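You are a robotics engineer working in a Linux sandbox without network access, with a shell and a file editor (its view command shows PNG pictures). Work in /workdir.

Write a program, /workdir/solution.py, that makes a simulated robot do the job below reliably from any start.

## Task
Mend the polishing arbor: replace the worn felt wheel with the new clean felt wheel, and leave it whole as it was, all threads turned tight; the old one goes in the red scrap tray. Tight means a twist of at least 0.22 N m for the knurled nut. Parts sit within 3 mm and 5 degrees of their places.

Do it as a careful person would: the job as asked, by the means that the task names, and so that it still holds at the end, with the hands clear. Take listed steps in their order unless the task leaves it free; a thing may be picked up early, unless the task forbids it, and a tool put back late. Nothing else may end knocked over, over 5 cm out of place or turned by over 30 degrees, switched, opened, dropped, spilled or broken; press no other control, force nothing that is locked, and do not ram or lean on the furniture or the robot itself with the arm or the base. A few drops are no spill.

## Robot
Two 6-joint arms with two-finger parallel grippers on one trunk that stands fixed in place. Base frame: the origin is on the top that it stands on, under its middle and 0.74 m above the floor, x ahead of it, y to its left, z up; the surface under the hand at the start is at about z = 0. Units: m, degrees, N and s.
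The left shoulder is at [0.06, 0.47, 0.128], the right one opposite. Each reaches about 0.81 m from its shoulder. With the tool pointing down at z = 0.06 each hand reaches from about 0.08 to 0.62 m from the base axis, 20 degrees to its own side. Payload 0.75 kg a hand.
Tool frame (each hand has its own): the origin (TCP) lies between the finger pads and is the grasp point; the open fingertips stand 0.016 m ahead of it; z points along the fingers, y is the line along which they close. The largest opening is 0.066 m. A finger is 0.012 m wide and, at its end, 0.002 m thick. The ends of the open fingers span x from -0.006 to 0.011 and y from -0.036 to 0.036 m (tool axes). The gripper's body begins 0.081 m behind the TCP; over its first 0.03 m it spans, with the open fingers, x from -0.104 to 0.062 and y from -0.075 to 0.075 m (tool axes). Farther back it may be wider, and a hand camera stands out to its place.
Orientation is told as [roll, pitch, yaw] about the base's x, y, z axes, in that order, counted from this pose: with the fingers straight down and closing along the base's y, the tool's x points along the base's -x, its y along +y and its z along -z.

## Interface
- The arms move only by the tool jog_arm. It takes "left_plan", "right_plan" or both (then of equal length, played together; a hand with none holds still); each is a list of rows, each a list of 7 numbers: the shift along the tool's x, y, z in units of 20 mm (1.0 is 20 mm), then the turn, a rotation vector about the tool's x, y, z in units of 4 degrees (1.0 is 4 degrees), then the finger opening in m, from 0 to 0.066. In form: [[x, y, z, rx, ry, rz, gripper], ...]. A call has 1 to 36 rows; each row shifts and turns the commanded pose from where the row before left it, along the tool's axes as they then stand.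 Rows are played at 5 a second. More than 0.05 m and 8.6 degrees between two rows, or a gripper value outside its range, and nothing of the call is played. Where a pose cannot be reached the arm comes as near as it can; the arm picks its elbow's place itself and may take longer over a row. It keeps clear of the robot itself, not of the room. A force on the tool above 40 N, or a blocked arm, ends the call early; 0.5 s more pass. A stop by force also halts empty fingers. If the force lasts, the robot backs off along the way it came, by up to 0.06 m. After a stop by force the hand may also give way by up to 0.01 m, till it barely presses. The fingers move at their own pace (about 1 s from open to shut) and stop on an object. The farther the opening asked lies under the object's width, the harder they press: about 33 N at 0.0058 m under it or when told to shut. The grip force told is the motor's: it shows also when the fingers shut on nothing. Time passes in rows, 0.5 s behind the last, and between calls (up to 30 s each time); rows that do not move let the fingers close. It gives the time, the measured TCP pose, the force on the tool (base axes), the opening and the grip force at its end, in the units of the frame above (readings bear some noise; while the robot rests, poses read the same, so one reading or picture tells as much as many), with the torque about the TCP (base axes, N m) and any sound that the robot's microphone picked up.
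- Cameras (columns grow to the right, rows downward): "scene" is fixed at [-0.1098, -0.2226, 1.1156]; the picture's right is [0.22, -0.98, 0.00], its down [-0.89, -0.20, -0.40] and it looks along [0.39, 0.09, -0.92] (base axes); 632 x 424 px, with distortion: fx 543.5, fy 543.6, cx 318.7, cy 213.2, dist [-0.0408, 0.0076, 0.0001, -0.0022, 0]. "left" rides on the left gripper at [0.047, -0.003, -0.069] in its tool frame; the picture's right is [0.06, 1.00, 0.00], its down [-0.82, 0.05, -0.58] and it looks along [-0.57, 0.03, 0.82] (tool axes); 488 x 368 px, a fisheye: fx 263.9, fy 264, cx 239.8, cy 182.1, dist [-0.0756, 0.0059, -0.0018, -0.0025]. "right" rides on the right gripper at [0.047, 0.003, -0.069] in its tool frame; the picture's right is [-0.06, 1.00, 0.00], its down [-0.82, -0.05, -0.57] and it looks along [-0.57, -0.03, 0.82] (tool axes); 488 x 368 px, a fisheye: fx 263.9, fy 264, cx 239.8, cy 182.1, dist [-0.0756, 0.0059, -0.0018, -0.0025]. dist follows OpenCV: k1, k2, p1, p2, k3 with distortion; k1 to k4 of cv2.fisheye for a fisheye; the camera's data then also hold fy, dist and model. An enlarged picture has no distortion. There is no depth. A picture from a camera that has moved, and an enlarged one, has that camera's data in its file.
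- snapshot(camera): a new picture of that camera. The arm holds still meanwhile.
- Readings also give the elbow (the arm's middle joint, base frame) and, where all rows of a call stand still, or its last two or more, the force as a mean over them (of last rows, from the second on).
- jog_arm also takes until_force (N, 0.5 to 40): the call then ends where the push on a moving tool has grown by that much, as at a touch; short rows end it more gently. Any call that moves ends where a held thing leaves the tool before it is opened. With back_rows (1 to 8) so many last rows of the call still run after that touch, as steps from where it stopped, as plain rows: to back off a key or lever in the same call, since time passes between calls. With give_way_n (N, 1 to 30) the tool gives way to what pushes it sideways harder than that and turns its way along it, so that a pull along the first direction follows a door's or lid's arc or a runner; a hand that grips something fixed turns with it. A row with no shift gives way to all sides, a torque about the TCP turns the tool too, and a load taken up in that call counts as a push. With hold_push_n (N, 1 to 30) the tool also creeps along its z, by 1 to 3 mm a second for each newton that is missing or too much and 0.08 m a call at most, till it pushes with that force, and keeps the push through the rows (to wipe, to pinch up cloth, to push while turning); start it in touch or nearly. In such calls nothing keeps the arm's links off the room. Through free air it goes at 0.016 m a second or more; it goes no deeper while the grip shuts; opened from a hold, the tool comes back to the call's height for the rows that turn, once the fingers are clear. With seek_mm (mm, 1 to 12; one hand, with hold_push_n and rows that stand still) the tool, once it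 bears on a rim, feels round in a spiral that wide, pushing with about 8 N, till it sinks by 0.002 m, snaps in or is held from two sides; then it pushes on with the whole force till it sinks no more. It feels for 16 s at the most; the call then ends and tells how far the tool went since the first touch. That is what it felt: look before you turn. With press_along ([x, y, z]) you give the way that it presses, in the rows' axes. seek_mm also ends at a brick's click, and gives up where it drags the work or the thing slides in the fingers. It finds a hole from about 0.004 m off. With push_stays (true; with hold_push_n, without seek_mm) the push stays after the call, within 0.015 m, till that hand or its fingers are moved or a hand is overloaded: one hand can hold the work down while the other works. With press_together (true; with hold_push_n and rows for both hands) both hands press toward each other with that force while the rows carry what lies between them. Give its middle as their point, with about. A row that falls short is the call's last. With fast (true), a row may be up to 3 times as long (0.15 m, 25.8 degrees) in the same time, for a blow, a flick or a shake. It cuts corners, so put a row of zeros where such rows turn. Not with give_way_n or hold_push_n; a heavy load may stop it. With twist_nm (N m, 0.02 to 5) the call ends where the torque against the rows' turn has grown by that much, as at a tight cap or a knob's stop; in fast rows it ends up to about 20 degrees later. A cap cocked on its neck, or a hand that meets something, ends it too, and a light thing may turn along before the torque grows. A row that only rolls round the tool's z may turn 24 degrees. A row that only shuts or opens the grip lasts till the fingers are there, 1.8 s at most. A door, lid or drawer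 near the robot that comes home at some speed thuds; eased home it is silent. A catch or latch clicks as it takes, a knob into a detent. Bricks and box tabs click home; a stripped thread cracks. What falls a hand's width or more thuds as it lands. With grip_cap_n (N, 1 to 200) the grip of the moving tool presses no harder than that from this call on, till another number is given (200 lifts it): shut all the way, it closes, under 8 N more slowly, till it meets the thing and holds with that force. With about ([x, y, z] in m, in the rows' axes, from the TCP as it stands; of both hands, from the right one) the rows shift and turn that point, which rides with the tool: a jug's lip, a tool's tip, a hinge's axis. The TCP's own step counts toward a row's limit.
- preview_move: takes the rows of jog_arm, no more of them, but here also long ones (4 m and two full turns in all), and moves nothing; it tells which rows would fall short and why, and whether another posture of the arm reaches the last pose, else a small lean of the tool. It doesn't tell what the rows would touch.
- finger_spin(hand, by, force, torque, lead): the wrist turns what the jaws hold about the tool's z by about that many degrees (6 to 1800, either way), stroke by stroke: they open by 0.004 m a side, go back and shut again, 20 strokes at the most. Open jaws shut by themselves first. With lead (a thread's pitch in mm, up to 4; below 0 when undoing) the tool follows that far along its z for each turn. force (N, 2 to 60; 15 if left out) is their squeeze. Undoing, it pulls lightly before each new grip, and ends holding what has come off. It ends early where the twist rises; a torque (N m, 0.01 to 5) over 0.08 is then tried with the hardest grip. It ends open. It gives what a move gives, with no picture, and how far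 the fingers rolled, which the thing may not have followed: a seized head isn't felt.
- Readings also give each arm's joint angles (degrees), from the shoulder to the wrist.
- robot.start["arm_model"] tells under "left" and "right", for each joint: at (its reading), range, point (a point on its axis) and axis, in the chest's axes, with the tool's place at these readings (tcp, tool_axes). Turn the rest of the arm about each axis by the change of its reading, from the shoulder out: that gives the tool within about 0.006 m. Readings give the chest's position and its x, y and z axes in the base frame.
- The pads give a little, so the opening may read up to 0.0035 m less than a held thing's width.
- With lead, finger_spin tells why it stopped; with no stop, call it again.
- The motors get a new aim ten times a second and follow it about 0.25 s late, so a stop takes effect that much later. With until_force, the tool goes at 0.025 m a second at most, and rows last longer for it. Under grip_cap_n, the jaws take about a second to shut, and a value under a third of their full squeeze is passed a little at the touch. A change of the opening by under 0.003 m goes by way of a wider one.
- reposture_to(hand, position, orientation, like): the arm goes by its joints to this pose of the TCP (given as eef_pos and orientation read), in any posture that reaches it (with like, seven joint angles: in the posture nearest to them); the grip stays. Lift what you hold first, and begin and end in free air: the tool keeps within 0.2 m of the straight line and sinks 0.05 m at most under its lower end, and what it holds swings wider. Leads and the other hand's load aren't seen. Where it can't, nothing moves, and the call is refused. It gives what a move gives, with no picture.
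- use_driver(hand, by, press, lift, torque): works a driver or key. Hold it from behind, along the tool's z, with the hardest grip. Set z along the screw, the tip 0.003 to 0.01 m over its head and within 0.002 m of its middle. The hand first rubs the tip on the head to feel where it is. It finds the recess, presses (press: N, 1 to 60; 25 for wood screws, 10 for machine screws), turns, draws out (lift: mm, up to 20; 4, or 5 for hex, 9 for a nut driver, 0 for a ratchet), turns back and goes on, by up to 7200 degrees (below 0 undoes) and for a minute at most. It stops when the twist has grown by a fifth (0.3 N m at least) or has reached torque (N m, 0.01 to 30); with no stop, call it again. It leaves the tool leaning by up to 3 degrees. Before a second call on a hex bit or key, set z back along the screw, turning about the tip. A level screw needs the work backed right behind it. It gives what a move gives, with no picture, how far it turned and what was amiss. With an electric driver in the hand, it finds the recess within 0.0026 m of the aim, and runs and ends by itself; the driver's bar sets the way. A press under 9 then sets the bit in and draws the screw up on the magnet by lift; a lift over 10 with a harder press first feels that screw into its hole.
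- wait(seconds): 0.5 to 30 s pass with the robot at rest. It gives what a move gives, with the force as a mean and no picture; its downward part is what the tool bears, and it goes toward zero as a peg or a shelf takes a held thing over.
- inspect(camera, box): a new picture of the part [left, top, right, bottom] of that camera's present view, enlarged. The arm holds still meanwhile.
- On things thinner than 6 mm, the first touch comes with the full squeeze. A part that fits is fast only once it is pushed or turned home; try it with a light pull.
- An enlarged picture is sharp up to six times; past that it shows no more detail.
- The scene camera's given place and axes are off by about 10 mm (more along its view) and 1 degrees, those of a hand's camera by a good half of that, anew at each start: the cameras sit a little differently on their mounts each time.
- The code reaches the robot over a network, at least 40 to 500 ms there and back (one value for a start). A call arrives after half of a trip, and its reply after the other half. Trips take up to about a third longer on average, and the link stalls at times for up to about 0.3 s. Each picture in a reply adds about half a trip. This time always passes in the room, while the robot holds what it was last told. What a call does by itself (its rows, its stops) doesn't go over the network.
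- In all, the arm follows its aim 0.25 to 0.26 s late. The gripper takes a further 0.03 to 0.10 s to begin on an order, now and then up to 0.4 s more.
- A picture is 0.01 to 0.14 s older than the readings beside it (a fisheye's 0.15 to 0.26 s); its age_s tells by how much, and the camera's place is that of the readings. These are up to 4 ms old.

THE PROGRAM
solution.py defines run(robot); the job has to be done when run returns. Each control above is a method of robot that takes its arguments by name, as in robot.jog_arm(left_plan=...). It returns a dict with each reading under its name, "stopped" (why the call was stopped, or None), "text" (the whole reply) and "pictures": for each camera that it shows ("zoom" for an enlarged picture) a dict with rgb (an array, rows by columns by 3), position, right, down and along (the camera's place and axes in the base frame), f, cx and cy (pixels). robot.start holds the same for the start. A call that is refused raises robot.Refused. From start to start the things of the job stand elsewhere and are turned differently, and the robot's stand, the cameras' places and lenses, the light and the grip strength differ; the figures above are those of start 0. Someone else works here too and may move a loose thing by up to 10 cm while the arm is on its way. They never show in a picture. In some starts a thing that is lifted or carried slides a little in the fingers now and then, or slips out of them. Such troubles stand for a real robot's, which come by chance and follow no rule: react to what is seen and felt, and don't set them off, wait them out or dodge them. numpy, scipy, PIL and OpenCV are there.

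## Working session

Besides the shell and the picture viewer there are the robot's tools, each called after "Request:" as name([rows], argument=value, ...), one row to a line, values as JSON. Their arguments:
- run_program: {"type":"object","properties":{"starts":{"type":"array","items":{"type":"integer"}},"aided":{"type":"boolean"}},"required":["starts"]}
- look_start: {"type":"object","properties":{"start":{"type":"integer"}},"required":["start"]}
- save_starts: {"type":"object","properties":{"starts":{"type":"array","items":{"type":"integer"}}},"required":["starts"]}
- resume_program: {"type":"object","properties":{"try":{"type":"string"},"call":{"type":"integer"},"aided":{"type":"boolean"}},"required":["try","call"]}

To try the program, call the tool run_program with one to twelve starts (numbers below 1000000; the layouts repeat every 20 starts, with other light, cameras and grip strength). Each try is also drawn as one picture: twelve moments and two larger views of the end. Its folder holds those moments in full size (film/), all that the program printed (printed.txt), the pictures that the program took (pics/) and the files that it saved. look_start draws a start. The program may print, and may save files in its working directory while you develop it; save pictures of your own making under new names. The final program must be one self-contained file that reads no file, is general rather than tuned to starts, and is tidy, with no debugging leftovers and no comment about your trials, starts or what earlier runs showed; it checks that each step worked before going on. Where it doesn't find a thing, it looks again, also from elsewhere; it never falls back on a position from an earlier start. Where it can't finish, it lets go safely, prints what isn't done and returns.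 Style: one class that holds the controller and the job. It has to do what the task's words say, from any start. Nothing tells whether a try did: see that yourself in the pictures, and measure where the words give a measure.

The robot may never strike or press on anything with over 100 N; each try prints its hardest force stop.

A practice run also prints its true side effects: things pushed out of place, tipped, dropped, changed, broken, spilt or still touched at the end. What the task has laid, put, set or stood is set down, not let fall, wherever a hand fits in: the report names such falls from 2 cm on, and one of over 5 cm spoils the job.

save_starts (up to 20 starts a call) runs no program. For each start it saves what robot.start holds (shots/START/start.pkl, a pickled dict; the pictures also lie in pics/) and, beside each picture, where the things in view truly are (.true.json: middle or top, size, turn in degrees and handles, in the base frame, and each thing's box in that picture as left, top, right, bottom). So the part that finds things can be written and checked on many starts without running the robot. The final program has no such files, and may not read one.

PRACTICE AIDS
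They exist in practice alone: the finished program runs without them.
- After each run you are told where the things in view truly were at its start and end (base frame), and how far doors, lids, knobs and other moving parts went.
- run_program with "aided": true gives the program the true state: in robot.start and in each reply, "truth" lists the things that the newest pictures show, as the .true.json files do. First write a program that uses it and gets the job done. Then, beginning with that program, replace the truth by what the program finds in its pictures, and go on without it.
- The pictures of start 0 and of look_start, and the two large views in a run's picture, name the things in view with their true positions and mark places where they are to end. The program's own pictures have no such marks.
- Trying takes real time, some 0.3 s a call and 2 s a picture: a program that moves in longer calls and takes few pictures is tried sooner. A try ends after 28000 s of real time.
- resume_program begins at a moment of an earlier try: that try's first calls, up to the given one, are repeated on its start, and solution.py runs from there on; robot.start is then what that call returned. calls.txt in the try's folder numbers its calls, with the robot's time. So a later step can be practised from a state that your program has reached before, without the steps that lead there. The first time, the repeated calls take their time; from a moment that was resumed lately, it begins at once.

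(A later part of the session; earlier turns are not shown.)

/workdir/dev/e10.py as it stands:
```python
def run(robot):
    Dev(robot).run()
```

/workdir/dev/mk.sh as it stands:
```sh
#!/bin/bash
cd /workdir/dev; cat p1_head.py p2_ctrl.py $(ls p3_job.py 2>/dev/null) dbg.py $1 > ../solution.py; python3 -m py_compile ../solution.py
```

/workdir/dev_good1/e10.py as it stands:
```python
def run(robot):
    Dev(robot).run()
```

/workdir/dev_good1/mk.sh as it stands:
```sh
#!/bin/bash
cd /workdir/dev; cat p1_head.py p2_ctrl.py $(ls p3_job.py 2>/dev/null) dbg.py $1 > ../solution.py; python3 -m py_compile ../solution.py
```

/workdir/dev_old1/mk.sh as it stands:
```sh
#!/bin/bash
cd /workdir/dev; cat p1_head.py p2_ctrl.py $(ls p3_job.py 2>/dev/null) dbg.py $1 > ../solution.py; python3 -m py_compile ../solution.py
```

Request:
resume_program(try="021_start7", call=304)

```text
start 7: the program ran to its end; ended at 490 s after 47 calls; force stops 0; side effects: none; picture: runs/022_start7/film.png
truly, at the start (base frame, m): clean felt wheel middle [0.156, 0.314, 0.022], turned 44.0 degrees; knurled nut middle [0.255, 0.07, 0.126], turned -90.0 degrees; worn felt wheel middle [0.255, 0.07, 0.095], turned -90.0 degrees; felt scrap top [0.26, -0.16, 0.004], turned -93.0 degrees; leaflet middle [0.441, 0.186, 0.133], turned -94.0 degrees; red scrap tray middle [0.26, -0.16, 0.015], turned -93.0 degrees
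truly, at the end (base frame, m): clean felt wheel middle [0.255, 0.07, 0.095], turned 92.0 degrees; knurled nut middle [0.255, 0.07, 0.126], turned 176.0 degrees; worn felt wheel middle [0.262, -0.157, 0.026], turned -101.0 degrees; felt scrap top [0.261, -0.158, 0.004], turned -93.0 degrees; leaflet middle [0.441, 0.186, 0.133], turned -94.0 degrees; red scrap tray middle [0.261, -0.158, 0.015], turned -93.0 degrees
-3:0.28 -3:0.44 -1:0.37 1:0.34 3:0.29 5:0.17 6:0.13 8:0.21 9:0.22 10:0.34 10:0.47 12:0.41 14:0.42 16:0.34 17:0.32 18:0.35 20:0.28 22:0.23 24:0.22 26:0.16 27:0.15 29:0.12 31:0.11 32:0.08 34:0.04 35:0.07 37:0.04 39:0.07 40:0.06 41:0.06
```

```bash
cd /workdir; grep -h -i -o -E "(sound|heard|micro)[^|]*" runs/021_*/log.txt | sort | uniq -c | head; dev/mk.sh e10.py; du -sh runs; df -h . | tail -1
```

```text
      1 heard: thud 
5.7G	runs
/dev/vda        252G  7.1G   75G   9% /
```

Request:
run_program(starts=[102,113,114,115,116,117,118,119,101,105,109,100])

```text
start 102: the program ran to its end; ended at 459 s after 320 calls; force stops 0; side effects: none; picture: runs/023_start102/film.png
truly, at the start (base frame, m): clean felt wheel middle [0.218, 0.199, 0.022], turned -32.0 degrees; knurled nut middle [0.305, -0.03, 0.126], turned -90.0 degrees; worn felt wheel middle [0.305, -0.03, 0.095], turned -90.0 degrees; felt scrap top [0.31, -0.26, 0.004], turned -93.0 degrees; red scrap tray middle [0.31, -0.26, 0.015], turned -93.0 degrees; leaflet middle [0.578, -0.105, 0.133], turned -83.0 degrees
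truly, at the end (base frame, m): clean felt wheel middle [0.305, -0.03, 0.095], turned -91.0 degrees; knurled nut middle [0.305, -0.03, 0.126], turned 154.0 degrees; worn felt wheel middle [0.312, -0.258, 0.026], turned -110.0 degrees; felt scrap top [0.311, -0.259, 0.004], turned -93.0 degrees; red scrap tray middle [0.311, -0.259, 0.015], turned -93.0 degrees
Setback: the nut slipped out of the fingers.
Done: the clean wheel is on, its nut is tight, and the worn wheel is in the tray.

start 113: the program ran to its end; ended at 452 s after 284 calls; force stops 0; side effects: none; picture: runs/023_start113/film.png
truly, at the start (base frame, m): clean felt wheel middle [0.309, 0.22, 0.022], turned -146.0 degrees; knurled nut middle [0.305, 0.07, 0.126], turned -90.0 degrees; worn felt wheel middle [0.305, 0.07, 0.095], turned -90.0 degrees; felt scrap top [0.31, -0.16, 0.004], turned -93.0 degrees; leaflet middle [0.554, 0.171, 0.133], turned -82.0 degrees; red scrap tray middle [0.31, -0.16, 0.015], turned -93.0 degrees
truly, at the end (base frame, m): clean felt wheel middle [0.305, 0.07, 0.095], turned 89.0 degrees; knurled nut middle [0.305, 0.07, 0.126], turned 150.0 degrees; worn felt wheel middle [0.31, -0.154, 0.026], turned -104.0 degrees; felt scrap top [0.311, -0.158, 0.004], turned -93.0 degrees; red scrap tray middle [0.311, -0.158, 0.015], turned -93.0 degrees; leaflet middle [0.554, 0.171, 0.133], turned -82.0 degrees
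Done: the clean wheel is on, its nut is tight, and the worn wheel is in the tray.

start 114: the program ran to its end; ended at 464 s after 305 calls; force stops 0; side effects: none; picture: runs/023_start114/film.png
truly, at the start (base frame, m): clean felt wheel middle [0.345, 0.169, 0.022], turned -164.0 degrees; knurled nut middle [0.305, 0.02, 0.126], turned -90.0 degrees; worn felt wheel middle [0.305, 0.02, 0.095], turned -90.0 degrees; felt scrap top [0.31, -0.21, 0.004], turned -93.0 degrees; red scrap tray middle [0.31, -0.21, 0.015], turned -93.0 degrees; leaflet middle [0.591, 0.0, 0.133], turned -94.0 degrees
truly, at the end (base frame, m): clean felt wheel middle [0.305, 0.02, 0.095], turned -90.0 degrees; knurled nut middle [0.305, 0.02, 0.126], turned 137.0 degrees; worn felt wheel middle [0.31, -0.207, 0.026], turned -105.0 degrees; felt scrap top [0.31, -0.209, 0.004], turned -93.0 degrees; red scrap tray middle [0.31, -0.209, 0.015], turned -93.0 degrees
Done: the clean wheel is on, its nut is tight, and the worn wheel is in the tray.

start 115: the program ran to its end; ended at 820 s after 555 calls; force stops 0; side effects: none; picture: runs/023_start115/film.png
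truly, at the start (base frame, m): clean felt wheel middle [0.106, 0.135, 0.022], turned -170.0 degrees; knurled nut middle [0.205, -0.03, 0.126], turned -90.0 degrees; worn felt wheel middle [0.205, -0.03, 0.095], turned -90.0 degrees; felt scrap top [0.21, -0.26, 0.004], turned -93.0 degrees; red scrap tray middle [0.21, -0.26, 0.015], turned -93.0 degrees; leaflet middle [0.481, 0.013, 0.133], turned -99.0 degrees
truly, at the end (base frame, m): clean felt wheel middle [0.205, -0.03, 0.095], turned -90.0 degrees; knurled nut middle [0.205, -0.03, 0.126], turned 29.0 degrees; worn felt wheel middle [0.208, -0.258, 0.026], turned -109.0 degrees; felt scrap top [0.209, -0.259, 0.004], turned -93.0 degrees; red scrap tray middle [0.209, -0.259, 0.015], turned -93.0 degrees
Setback: the nut has come off the stud.
Setback: the nut binds before it is home.
Done: the clean wheel is on, its nut is tight, and the worn wheel is in the tray.

start 116: the program ran to its end; ended at 458 s after 293 calls; force stops 0; side effects: none; picture: runs/023_start116/film.png
truly, at the start (base frame, m): clean felt wheel middle [0.396, 0.079, 0.022], turned 167.0 degrees; knurled nut middle [0.305, -0.03, 0.126], turned -90.0 degrees; worn felt wheel middle [0.305, -0.03, 0.095], turned -90.0 degrees; felt scrap top [0.31, -0.26, 0.004], turned -93.0 degrees; red scrap tray middle [0.31, -0.26, 0.015], turned -93.0 degrees; leaflet middle [0.595, -0.131, 0.133], turned -93.0 degrees
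truly, at the end (base frame, m): clean felt wheel middle [0.305, -0.03, 0.095], turned -92.0 degrees; knurled nut middle [0.305, -0.03, 0.126], turned 141.0 degrees; worn felt wheel middle [0.312, -0.259, 0.026], turned -111.0 degrees; felt scrap top [0.311, -0.26, 0.004], turned -93.0 degrees; red scrap tray middle [0.311, -0.26, 0.015], turned -93.0 degrees
Done: the clean wheel is on, its nut is tight, and the worn wheel is in the tray.

start 117: the program ran to its end; ended at 510 s after 330 calls; force stops 0; side effects: none; picture: runs/023_start117/film.png
truly, at the start (base frame, m): clean felt wheel middle [0.174, 0.263, 0.022], turned 39.0 degrees; knurled nut middle [0.255, 0.02, 0.126], turned -90.0 degrees; worn felt wheel middle [0.255, 0.02, 0.095], turned -90.0 degrees; felt scrap top [0.26, -0.21, 0.004], turned -93.0 degrees; red scrap tray middle [0.26, -0.21, 0.015], turned -93.0 degrees; leaflet middle [0.558, -0.056, 0.133], turned -100.0 degrees
truly, at the end (base frame, m): clean felt wheel middle [0.255, 0.02, 0.095], turned 90.0 degrees; knurled nut middle [0.255, 0.02, 0.126], turned 146.0 degrees; worn felt wheel middle [0.26, -0.204, 0.026], turned -103.0 degrees; felt scrap top [0.261, -0.207, 0.004], turned -93.0 degrees; red scrap tray middle [0.261, -0.207, 0.015], turned -93.0 degrees
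Setback: the nut does not sit square in the fingers.
Done: the clean wheel is on, its nut is tight, and the worn wheel is in the tray.

start 118: the program ran to its end; ended at 510 s after 302 calls; force stops 0; side effects: none; picture: runs/023_start118/film.png
truly, at the start (base frame, m): clean felt wheel middle [0.188, 0.249, 0.022], turned 4.0 degrees; knurled nut middle [0.255, 0.02, 0.126], turned -90.0 degrees; worn felt wheel middle [0.255, 0.02, 0.095], turned -90.0 degrees; felt scrap top [0.26, -0.21, 0.004], turned -93.0 degrees; leaflet middle [0.539, 0.118, 0.133], turned -83.0 degrees; red scrap tray middle [0.26, -0.21, 0.015], turned -93.0 degrees
truly, at the end (base frame, m): clean felt wheel middle [0.255, 0.02, 0.095], turned 90.0 degrees; knurled nut middle [0.255, 0.02, 0.126], turned 163.0 degrees; worn felt wheel middle [0.266, -0.214, 0.026], turned -103.0 degrees; felt scrap top [0.261, -0.208, 0.004], turned -93.0 degrees; red scrap tray middle [0.261, -0.208, 0.015], turned -93.0 degrees; leaflet middle [0.539, 0.118, 0.133], turned -83.0 degrees
Setback: the worn wheel slipped out of the fingers.
Done: the clean wheel is on, its nut is tight, and the worn wheel is in the tray.

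start 119: the program ran to its end; ended at 451 s after 294 calls; force stops 0; side effects: none; picture: runs/023_start119/film.png
truly, at the start (base frame, m): clean felt wheel middle [0.161, 0.236, 0.022], turned 43.0 degrees; knurled nut middle [0.205, 0.02, 0.126], turned -90.0 degrees; worn felt wheel middle [0.205, 0.02, 0.095], turned -90.0 degrees; felt scrap top [0.21, -0.21, 0.004], turned -93.0 degrees; leaflet middle [0.458, 0.117, 0.133], turned -78.0 degrees; red scrap tray middle [0.21, -0.21, 0.015], turned -93.0 degrees
truly, at the end (base frame, m): clean felt wheel middle [0.205, 0.02, 0.095], turned 90.0 degrees; knurled nut middle [0.205, 0.02, 0.126], turned 168.0 degrees; worn felt wheel middle [0.211, -0.208, 0.026], turned -102.0 degrees; felt scrap top [0.211, -0.209, 0.004], turned -93.0 degrees; red scrap tray middle [0.211, -0.209, 0.015], turned -93.0 degrees; leaflet middle [0.458, 0.117, 0.133], turned -78.0 degrees
Done: the clean wheel is on, its nut is tight, and the worn wheel is in the tray.

start 101: the program ran to its end; ended at 438 s after 292 calls; force stops 0; side effects: none; picture: runs/023_start101/film.png
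truly, at the start (base frame, m): clean felt wheel middle [0.343, 0.282, 0.022], turned 26.0 degrees; knurled nut middle [0.255, 0.07, 0.126], turned -90.0 degrees; worn felt wheel middle [0.255, 0.07, 0.095], turned -90.0 degrees; felt scrap top [0.26, -0.16, 0.004], turned -93.0 degrees; red scrap tray middle [0.26, -0.16, 0.015], turned -93.0 degrees; leaflet middle [0.549, 0.107, 0.133], turned -89.0 degrees
truly, at the end (base frame, m): clean felt wheel middle [0.255, 0.07, 0.095], turned -90.0 degrees; knurled nut middle [0.255, 0.07, 0.126], turned 148.0 degrees; worn felt wheel middle [0.262, -0.157, 0.026], turned -103.0 degrees; felt scrap top [0.261, -0.158, 0.004], turned -93.0 degrees; red scrap tray middle [0.261, -0.158, 0.015], turned -93.0 degrees
Setback: the nut slipped out of the fingers.
Done: the clean wheel is on, its nut is tight, and the worn wheel is in the tray.

start 105: the program ran to its end; ended at 563 s after 310 calls; force stops 0; side effects: none; picture: runs/023_start105/film.png
truly, at the start (base frame, m): clean felt wheel middle [0.23, 0.154, 0.022], turned -129.0 degrees; knurled nut middle [0.205, -0.03, 0.126], turned -90.0 degrees; worn felt wheel middle [0.205, -0.03, 0.095], turned -90.0 degrees; felt scrap top [0.21, -0.26, 0.004], turned -93.0 degrees; leaflet middle [0.46, 0.096, 0.133], turned -80.0 degrees; red scrap tray middle [0.21, -0.26, 0.015], turned -93.0 degrees
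truly, at the end (base frame, m): clean felt wheel middle [0.205, -0.03, 0.095], turned -91.0 degrees; knurled nut middle [0.205, -0.03, 0.126], turned 150.0 degrees; worn felt wheel middle [0.211, -0.257, 0.026], turned -107.0 degrees; felt scrap top [0.21, -0.26, 0.004], turned -93.0 degrees; red scrap tray middle [0.21, -0.26, 0.015], turned -93.0 degrees; leaflet middle [0.46, 0.096, 0.133], turned -80.0 degrees
Done: the clean wheel is on, its nut is tight, and the worn wheel is in the tray.

start 109: the program ran to its end; ended at 538 s after 419 calls; force stops 0; side effects: none; picture: runs/023_start109/film.png
truly, at the start (base frame, m): clean felt wheel middle [0.338, 0.172, 0.022], turned -17.0 degrees; knurled nut middle [0.305, 0.02, 0.126], turned -90.0 degrees; worn felt wheel middle [0.305, 0.02, 0.095], turned -90.0 degrees; felt scrap top [0.31, -0.21, 0.004], turned -93.0 degrees; red scrap tray middle [0.31, -0.21, 0.015], turned -93.0 degrees; leaflet middle [0.559, 0.044, 0.133], turned -87.0 degrees
truly, at the end (base frame, m): clean felt wheel middle [0.305, 0.02, 0.095], turned -91.0 degrees; knurled nut middle [0.305, 0.02, 0.126], turned 129.0 degrees; worn felt wheel middle [0.313, -0.207, 0.026], turned -107.0 degrees; felt scrap top [0.312, -0.209, 0.004], turned -93.0 degrees; red scrap tray middle [0.312, -0.209, 0.015], turned -93.0 degrees
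Setback: the nut has to be taken another way.
Stopped: the nut is nowhere to be seen. Not done: put on the nut and tighten it.
The hands could not be cleared: the nut is nowhere to be seen.

start 100: the program ran to its end; ended at 465 s after 292 calls; force stops 0; side effects: none; picture: runs/023_start100/film.png
truly, at the start (base frame, m): clean felt wheel middle [0.128, 0.16, 0.022], turned -9.0 degrees; knurled nut middle [0.305, 0.12, 0.126], turned -90.0 degrees; worn felt wheel middle [0.305, 0.12, 0.095], turned -90.0 degrees; felt scrap top [0.31, -0.11, 0.004], turned -93.0 degrees; leaflet middle [0.537, 0.221, 0.133], turned -86.0 degrees
truly, at the end (base frame, m): clean felt wheel middle [0.305, 0.12, 0.095], turned 91.0 degrees; knurled nut middle [0.305, 0.12, 0.126], turned 153.0 degrees; worn felt wheel middle [0.314, -0.112, 0.026], turned -102.0 degrees; felt scrap top [0.311, -0.111, 0.004], turned -93.0 degrees; leaflet middle [0.537, 0.221, 0.133], turned -86.0 degrees; red scrap tray middle [0.311, -0.111, 0.015], turned -93.0 degrees
Done: the clean wheel is on, its nut is tight, and the worn wheel is in the tray.
```

```bash
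cd /workdir/runs; n=$(grep -n "STEP fit_nut" 023_start109/log.txt | cut -d: -f1); tail -n +$n 023_start109/log.txt | cut -c1-190 | grep -v "^#" | awk 'NR<=400' | grep -n "" | sed -n '1,60p'; echo ...; grep -n -E "Setback|Stopped|RECOVER|TWIST" 023_start109/log.txt | head -40
```

```text
1:STEP fit_nut
2:   fit v195 0.83 hole:60 face:206/0.91 knurl:0/1.00 moved mm  -2.1  -0.1  -0.4 deg  -0.1   0.4   0.3
3:   fit v195 0.60 hole:34 face:159/0.87 knurl:0/1.00 moved mm  -1.7   2.8   5.3 deg   4.5  -0.6   1.9
4:NOTE nut [138.  179.8   0.1] tilt 0.5 yaw 129.7 
5:   fit v197 0.84 hole:62 face:209/0.91 knurl:0/1.00 moved mm   1.8  -1.0  -3.0 deg  -0.0  -0.3  -0.1
6:   fit v197 0.44 hole:27 face:115/0.86 knurl:0/1.00 moved mm  -0.0   1.9   2.1 deg   4.4   1.2   1.6
7:NOTE nut [139.8 178.8  -2.8] tilt 0.6 yaw 129.7 
8:   fit v199 0.00 hole:0 face:0/0.00 knurl:0/1.00 moved mm   0.0   0.0   0.0 deg   0.0   0.0   0.0
9:   fit v199 0.00 hole:0 face:0/0.00 knurl:0/1.00 moved mm   0.0   0.0   0.0 deg   0.0   0.0   0.0
10:   fit v200 0.17 hole:0 face:5/0.42 knurl:0/1.00 moved mm   5.4  12.2   1.1 deg  -2.9  -4.8   6.0
11:   fit v202 0.00 hole:0 face:0/0.00 knurl:0/1.00 moved mm   0.0   0.0   0.0 deg   0.0   0.0   0.0
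12:   fit v202 0.00 hole:0 face:0/0.00 knurl:0/1.00 moved mm   0.0   0.0   0.0 deg   0.0   0.0   0.0
13:   fit v203 0.50 hole:2 face:13/0.88 knurl:0/1.00 moved mm   2.9   6.0   2.6 deg  -0.4  -0.1  -1.7
14:   fit v204 0.87 hole:12 face:85/0.95 knurl:0/1.00 moved mm   0.7  -0.6  -0.9 deg  -0.1   0.0   0.2
15:   fit v204 0.88 hole:12 face:86/0.95 knurl:0/1.00 moved mm   0.6  -0.5  -0.7 deg  -0.1   0.1   0.3
16:NOTE nut [224. 140.  -1.] tilt 0.3 yaw 128.3 
17:Setback: the nut has to be taken another way.
18:RECOVER
19:== saved recover204 at call 204
20:   fit v208 0.84 hole:62 face:205/0.92 knurl:0/1.00 moved mm   0.7   0.1   2.4 deg   0.3  -0.4   0.4
21:   fit v208 0.81 hole:53 face:204/0.92 knurl:0/1.00 moved mm   0.7   0.0   2.4 deg   0.3  -0.4  -0.3
22:NOTE nut [224.7 140.    1.4] tilt 0.7 yaw 128.7 
23:   fit v210 0.87 hole:62 face:215/0.92 knurl:0/1.00 moved mm   0.6  -0.0  -1.7 deg  -0.0  -0.1   1.4
24:   fit v210 0.86 hole:58 face:216/0.92 knurl:0/1.00 moved mm   0.6  -0.0  -1.7 deg  -0.0  -0.1   0.8
25:NOTE nut [225.3 140.   -0.2] tilt 0.8 yaw 130.1 
26:   fit v212 0.84 hole:47 face:221/0.91 knurl:0/1.00 moved mm  -0.2   0.3  -0.1 deg  -0.0  -0.2   0.8
27:   fit v212 0.84 hole:52 face:216/0.91 knurl:0/1.00 moved mm  -0.2   0.3  -0.1 deg   0.0  -0.2  -0.5
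28:NOTE nut [225.1 140.3  -0.3] tilt 1.0 yaw 130.9 
29:   fit v220 0.75 hole:37 face:162/0.94 knurl:0/1.00 moved mm   0.1   0.4   2.4 deg   0.0  -0.1   0.3
30:   fit v220 0.53 hole:48 face:92/0.93 knurl:0/1.00 moved mm  -0.0   0.6   2.5 deg  -0.3  -0.4   0.8
31:HOLD True nut mm  -0.3   0.3  -2.4 deg  -0.2  -0.0  -0.3 pos [ 4.2  0.1 18.3]
32:LOWER nut 12.2/3 9.4/3 6.7/2 3.2/3 2.3/12
33:NOTE nut [181.6 198.9   2.3] tilt 0.4 yaw 128.7 
34:   fit v230 0.84 hole:58 face:211/0.91 knurl:0/1.00 moved mm  -0.8   0.0   0.0 deg   0.4  -0.5  -0.8
35:   fit v230 0.85 hole:52 face:221/0.91 knurl:0/1.00 moved mm  -0.8   0.0   0.0 deg   0.4  -0.5  -0.7
36:NOTE nut [180.9 198.9   2.4] tilt 0.8 yaw 128.1 
37:   fit v232 0.84 hole:56 face:213/0.91 knurl:0/1.00 moved mm  -3.3  -0.0  -1.2 deg   0.5   0.7   0.7
38:   fit v232 0.12 hole:8 face:31/0.84 knurl:0/1.00 moved mm  -0.7   0.6   0.7 deg   1.0  -0.4  -1.4
39:NOTE nut [177.6 198.8   1.1] tilt 0.7 yaw 128.7 
40:   fit v234 0.83 hole:56 face:212/0.91 knurl:0/1.00 moved mm   0.5  -0.4  -3.1 deg  -0.2  -0.2  -0.9
41:   fit v234 0.47 hole:28 face:125/0.87 knurl:0/1.00 moved mm  -0.2  -1.4  -1.2 deg  -4.2   1.3   0.9
42:NOTE nut [178.  198.5  -2. ] tilt 0.6 yaw 127.8 
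43:   fit v236 0.86 hole:68 face:213/0.91 knurl:0/1.00 moved mm   1.0   0.0  -0.6 deg  -0.2  -0.2   0.3
44:   fit v236 0.73 hole:52 face:185/0.91 knurl:0/1.00 moved mm   0.8   0.3  -0.2 deg   0.4  -0.1   0.4
45:NOTE nut [179.  198.5  -2.6] tilt 0.7 yaw 128.2 
46:   fit v250 0.86 stud:0 hub:56/0.81 felt:161/0.96 screw:39 plate:106/0.90 moved mm  -0.2  -0.2   1.1 deg   0.0   0.0  -0.3
47:   fit v250 0.85 stud:0 hub:55/0.81 felt:156/0.96 screw:37 plate:112/0.90 moved mm  -0.2  -0.2   1.1 deg   0.0   0.1  -0.3
48:   fit v253 0.86 stud:0 hub:61/0.76 felt:153/0.94 screw:36 plate:97/0.91 moved mm  -1.5  -2.0  -3.1 deg  -0.2   0.4   0.1
49:   fit v253 0.82 stud:0 hub:59/0.76 felt:147/0.94 screw:36 plate:90/0.91 moved mm  -1.5  -1.9  -3.1 deg  -0.2   0.5   0.1
50:   fit v254 0.84 hole:58 face:164/0.94 knurl:0/1.00 moved mm   4.5  -1.2   3.5 deg  -0.1  -0.1   0.7
51:   fit v254 0.24 hole:10 face:57/0.92 knurl:0/1.00 moved mm   4.6   1.3   0.8 deg   3.3 -12.8   2.3
52:HOLD True nut mm   0.6  -4.7  -3.5 deg   0.1   0.1  -0.7 pos [ 1.3  0.1 16.5]
53:LOWER nut 5.4/-0 3.4/10 3.3/12 3.2/14
54:NOTE nut [300.2  16.5 127. ] tilt 0.0 yaw 0.1 stack
55:NOTE nut [300.2  16.5 125.6] tilt 0.0 yaw 0.1 stack
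56:PULL False 3.0/-23 3.0/2
57:   fit v271 0.43 hole:11 face:131/0.96 knurl:0/1.00 moved mm  -0.5   0.6   4.3 deg   4.0   0.2  -3.4
58:   fit v271 0.17 hole:10 face:47/0.95 knurl:0/1.00 moved mm  -0.4  -1.2   1.7 deg  -1.5   0.6   1.5
59:   fit v272 0.60 hole:3 face:80/0.91 knurl:0/1.00 moved mm  -0.6  -7.3  34.0 deg   0.2  -0.3  -1.3
60:   fit v273 0.57 hole:8 face:156/0.90 knurl:0/1.00 moved mm  -0.1  -0.0  -0.0 deg  -0.3   0.0   1.0
...
333:Setback: the nut has to be taken another way.
334:RECOVER
442:TWIST 0.01 roll -144
458:TWIST 0.07 roll -144
480:TWIST 0.06 roll -144
497:TWIST 0.03 roll -144
508:TWIST 0.01 roll -144
525:TWIST 0.11 roll -145
620:Stopped: the nut is nowhere to be seen. Not done: put on the nut and tighten it.
622:RECOVER
```

```bash
cd /workdir/runs; n=$(grep -n "STEP fit_nut" 023_start115/log.txt | cut -d: -f1); tail -n +$n 023_start115/log.txt | cut -c1-170 | grep -E "NOTE|Setback|TWIST|PULL|LOWER|HOLD|twist_nm" | head -150
```

```text
NOTE nut [  81.4 -177.1    1.4] tilt 0.8 yaw 156.0 
NOTE nut [  80.5 -178.8    1.7] tilt 1.2 yaw 155.6 
NOTE nut [  80.1 -180.1    0.8] tilt 1.6 yaw 156.6 
HOLD True nut mm  -1.0   0.4  -2.3 deg   0.3  -0.4  -1.9 pos [ 0.   0.  17.4]
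LOWER nut 3.6/2 3.6/9 3.6/13
NOTE nut [209.6 -24.7 127. ] tilt 0.0 yaw -0.5 stack
#232 291s jog_ar r 36 {'twist_nm': 0.15} [209.  -25.8 137.9] [4.2, -1.5, -70.5] F [-0.4, -1.4, 7.2] M 0.08 g 0.0413 32.9 
NOTE nut [209.6 -24.7 125.6] tilt 0.0 yaw -0.5 stack
PULL False 0.2/-26 1.2/-3
NOTE nut [157.6   3.2 136.7] tilt 2.9 yaw 21.9 
Setback: the nut has come off the stud.
NOTE nut [209.2 -24.5 127.6] tilt 0.1 yaw -0.4 stack
NOTE nut [209.6 -24.7 127.2] tilt 0.5 yaw -0.7 stack
NOTE nut [209.6 -24.7 128.6] tilt 0.5 yaw -0.7 stack
PULL True 5.0/-5
HOLD True nut mm  -0.0   0.3   0.2 deg  -0.7  -0.2  -0.7 pos [-0.2  0.1 20.2]
LOWER nut 13.5/2 11.4/3 8.2/2 4.7/3 2.9/12
NOTE nut [  79.9 -180.5    2.9] tilt 0.1 yaw 158.7 
NOTE nut [  80.9 -179.1    1.7] tilt 0.9 yaw 158.1 
NOTE nut [  81.2 -178.3    2.5] tilt 0.7 yaw 159.0 
NOTE nut [  80.9 -179.1   -1.5] tilt 0.8 yaw 159.0 
NOTE nut [  79.6 -180.5    1. ] tilt 1.7 yaw 159.7 
HOLD True nut mm   0.3  -0.1  -1.3 deg   0.2  -0.1  -1.0 pos [ 1.  0. 19.]
LOWER nut 4.8/2 3.4/12 3.4/13
NOTE nut [209.6 -24.7 127. ] tilt 0.0 yaw -0.5 stack
#310 385s jog_ar r 36 {'twist_nm': 0.15} [209.4 -26.8 139.2] [4.2, -1.7, -70.5] F [-0.8, -1.8, 9.3] M 0.08 g 0.0408 31.7 
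NOTE nut [209.6 -24.7 125.6] tilt 0.0 yaw -0.5 stack
PULL False 3.0/-21 2.9/6
NOTE nut [208.9 -24.6 129. ] tilt 0.2 yaw -0.5 stack
#321 404s jog_ar r 36 {'twist_nm': 0.15} [209.7 -27.  138.4] [3.6, -2.6, -70.9] F [2.0, 4.2, 6.2] M 0.06 g 0.0412 32.8 
NOTE nut [208.9 -24.6 127.6] tilt 0.2 yaw -0.5 stack
TWIST 0.06 roll -142
NOTE nut [209.6 -24.5 127.5] tilt 0.1 yaw -1.0 stack
#327 424s jog_ar r 36 {'twist_nm': 0.15} [209.3 -25.3 139.8] [3.9, -2.0, -71.0] F [2.6, 8.0, -0.1] M 0.04 g 0.0402 33.0 
NOTE nut [209.6 -24.5 126.1] tilt 0.1 yaw -1.0 stack
TWIST 0.05 roll -142
NOTE nut [209.  -24.9 126.4] tilt 0.2 yaw -0.8 stack
#335 443s jog_ar r 36 {'twist_nm': 0.15} [209.2 -26.4 137.1] [4.1, -1.8, -70.8] F [0.8, 0.1, -2.5] M 0.08 g 0.0413 32.7 
NOTE nut [209.  -24.9 125. ] tilt 0.2 yaw -0.8 stack
TWIST 0.06 roll -142
NOTE nut [209.3 -24.7 124.9] tilt 0.1 yaw 0.2 stack
#343 463s jog_ar r 36 {'twist_nm': 0.15} [208.8 -24.4 135.3] [3.9, -1.9, -70.6] F [-0.8, -2.6, -0.7] M 0.0 g 0.0404 31.9 
NOTE nut [209.3 -24.7 123.5] tilt 0.1 yaw 0.2 stack
TWIST 0.02 roll -142
NOTE nut [209.5 -24.8 123.7] tilt 0.1 yaw 0.2 stack
#351 481s jog_ar r 36 {'twist_nm': 0.15} [208.9 -25.7 134.4] [4.0, -1.9, -70.8] F [-0.9, -2.2, -0.1] M 0.05 g 0.0406 31.5 
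NOTE nut [209.5 -24.8 122.3] tilt 0.1 yaw 0.2 stack
TWIST 0.04 roll -142
NOTE nut [209.2 -24.7 122.4] tilt 0.1 yaw -0.9 stack
#357 497s jog_ar r 36 {'twist_nm': 0.15} [209.5 -26.2 134. ] [4.0, -2.3, -70.9] F [-0.5, -1.3, 0.6] M 0.08 g 0.0411 32.5 
NOTE nut [209.2 -24.7 121. ] tilt 0.1 yaw -0.9 stack
TWIST 0.09 roll -142
NOTE nut [209.5 -24.6 120.8] tilt 0.1 yaw -0.0 stack
#365 508s jog_ar r 36 {'twist_nm': 0.15} [208.9 -25.7 133. ] [0.2, 4.7, 175.5] F [-0.4, 0.0, 0.3] M -0.3 g 0.0401 32.5 stopped in row 7 (right hand): the torque grew by t
NOTE nut [209.5 -24.6 120.8] tilt 0.1 yaw -0.0 stack
NOTE nut [209.1 -24.3 120.4] tilt 0.1 yaw -0.3 stack
NOTE nut [209.  -24.3 119.8] tilt 0.2 yaw 0.6 stack
NOTE nut [210.1 -24.5 118.6] tilt 0.5 yaw -1.4 stack
NOTE nut [210.1 -24.5 120. ] tilt 0.5 yaw -1.4 stack
NOTE nut [210.  -24.5 120.3] tilt 0.6 yaw -1.8 stack
NOTE nut [210.  -24.5 121.7] tilt 0.6 yaw -1.8 stack
NOTE nut [209.7 -24.6 121.5] tilt 0.6 yaw -0.2 stack
NOTE nut [209.7 -24.6 122.9] tilt 0.6 yaw -0.2 stack
NOTE nut [210.  -24.3 122.9] tilt 0.5 yaw -0.2 stack
NOTE nut [210.  -24.3 124.3] tilt 0.5 yaw -0.2 stack
NOTE nut [209.8 -24.3 124.4] tilt 0.5 yaw -1.3 stack
NOTE nut [209.8 -24.3 125.8] tilt 0.5 yaw -1.3 stack
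PULL False 1.3/-24 1.4/4
NOTE nut [209.8 -24.4 125.6] tilt 0.5 yaw -0.8 stack
NOTE nut [209.8 -24.4 127. ] tilt 0.5 yaw -0.8 stack
PULL False 2.0/-21 2.2/4
NOTE nut [210.3 -24.5 126.9] tilt 0.4 yaw -0.2 stack
NOTE nut [210.3 -24.5 128.3] tilt 0.4 yaw -0.2 stack
PULL False 1.6/-20 1.5/3
NOTE nut [210.  -24.2 128.4] tilt 0.4 yaw -1.5 stack
NOTE nut [210.  -24.2 129.8] tilt 0.4 yaw -1.5 stack
PULL True 4.2/-6 7.7/-6
Setback: the nut binds before it is home.
HOLD True nut mm  -0.1  -0.0  -0.1 deg  -0.0   0.4   0.9 pos [-0.2 -0.  19.9]
LOWER nut 13.6/2 11.3/2 7.7/2 5.3/1 3.3/10
NOTE nut [  80.  -179.9    3.3] tilt 0.1 yaw 155.7 
NOTE nut [  81.1 -178.2    1.9] tilt 1.0 yaw 155.5 
NOTE nut [  81.7 -177.9    2.4] tilt 0.6 yaw 155.9 
NOTE nut [  80.7 -178.5   -0.8] tilt 0.9 yaw 153.9 
NOTE nut [  79.8 -179.6    1.6] tilt 1.5 yaw 154.0 
HOLD True nut mm   0.4   0.2  -1.0 deg  -0.1  -0.1   0.7 pos [ 1.   0.1 18.7]
LOWER nut 2.1/-0 2.1/11 2.1/10
NOTE nut [209.6 -24.7 127. ] tilt 0.0 yaw -0.5 stack
#485 675s jog_ar r 36 {'twist_nm': 0.15} [209.7 -26.9 139.1] [4.1, -1.7, -70.8] F [-1.4, -3.2, 7.4] M 0.08 g 0.0411 33.0 
NOTE nut [209.6 -24.7 125.6] tilt 0.0 yaw -0.5 stack
PULL False 2.4/-22 2.4/1
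NOTE nut [207.6 -24.5 127.4] tilt 0.2 yaw 2.9 stack
#495 696s jog_ar r 36 {'twist_nm': 0.15} [209.6 -26.6 141. ] [3.9, -2.4, -71.0] F [-0.9, -2.6, 2.9] M 0.08 g 0.0402 32.6 
NOTE nut [207.6 -24.5 126. ] tilt 0.2 yaw 2.9 stack
TWIST 0.07 roll -142
NOTE nut [208.  -24.5 126. ] tilt 0.3 yaw 3.2 stack
#503 715s jog_ar r 36 {'twist_nm': 0.15} [209.2 -26.2 138.5] [4.1, -1.6, -71.1] F [1.3, 7.0, -0.6] M 0.03 g 0.0412 32.9 
NOTE nut [208.  -24.5 124.6] tilt 0.3 yaw 3.2 stack
TWIST 0.04 roll -142
NOTE nut [207.7 -24.4 124.8] tilt 0.1 yaw 2.9 stack
#512 734s jog_ar r 36 {'twist_nm': 0.15} [209.3 -26.1 137.4] [4.1, -2.1, -71.3] F [-1.1, -4.5, -1.1] M 0.05 g 0.0399 33.4 
NOTE nut [207.7 -24.4 123.4] tilt 0.1 yaw 2.9 stack
TWIST 0.03 roll -143
NOTE nut [207.8 -24.6 123.2] tilt 0.3 yaw 2.8 stack
#518 753s jog_ar r 36 {'twist_nm': 0.15} [209.2 -26.4 136.5] [3.9, -1.8, -71.0] F [0.8, 2.6, -1.7] M 0.08 g 0.0411 33.1 
NOTE nut [207.8 -24.6 121.8] tilt 0.3 yaw 2.8 stack
TWIST 0.05 roll -142
NOTE nut [207.5 -24.9 121.7] tilt 0.4 yaw 2.6 stack
#524 771s jog_ar r 36 {'twist_nm': 0.15} [209.5 -27.1 134.8] [4.0, -2.2, -70.6] F [0.7, 1.8, 3.4] M 0.07 g 0.0398 33.1 
NOTE nut [207.5 -24.9 120.3] tilt 0.4 yaw 2.6 stack
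TWIST 0.06 roll -142
NOTE nut [207.8 -24.5 120.4] tilt 0.2 yaw 4.1 stack
#532 790s jog_ar r 36 {'twist_nm': 0.15} [209.3 -25.9 133.8] [4.0, -2.0, -71.4] F [-1.4, -4.8, 0.8] M 0.09 g 0.041 32.6 
NOTE nut [207.8 -24.5 119. ] tilt 0.2 yaw 4.1 stack
TWIST 0.08 roll -143
NOTE nut [207.7 -24.4 119.1] tilt 0.1 yaw 3.7 stack
#538 800s jog_ar r 36 {'twist_nm': 0.15} [208.7 -25.9 133.4] [0.2, 4.4, 175.8] F [-2.0, -2.4, 0.9] M -0.23 g 0.0402 31.4 stopped in row 6 (right hand): the torque grew by
NOTE nut [207.7 -24.4 119.1] tilt 0.1 yaw 3.7 stack
NOTE nut [207.4 -24.4 118.9] tilt 0.3 yaw 2.9 stack
TWIST -0.09 roll 104
TWIST 0.15 roll 104
TWIST 0.28 roll 104
TWIST 0.29 roll 102
TWIST 0.34 roll 101
TWIST 0.35 roll 100
TWIST 0.30 roll 98
TWIST 0.36 roll 97
TWIST 0.37 roll 95
TWIST 0.41 roll 94
NOTE nut [207.8 -24.1 118.6] tilt 0.8 yaw 2.7 stack
```

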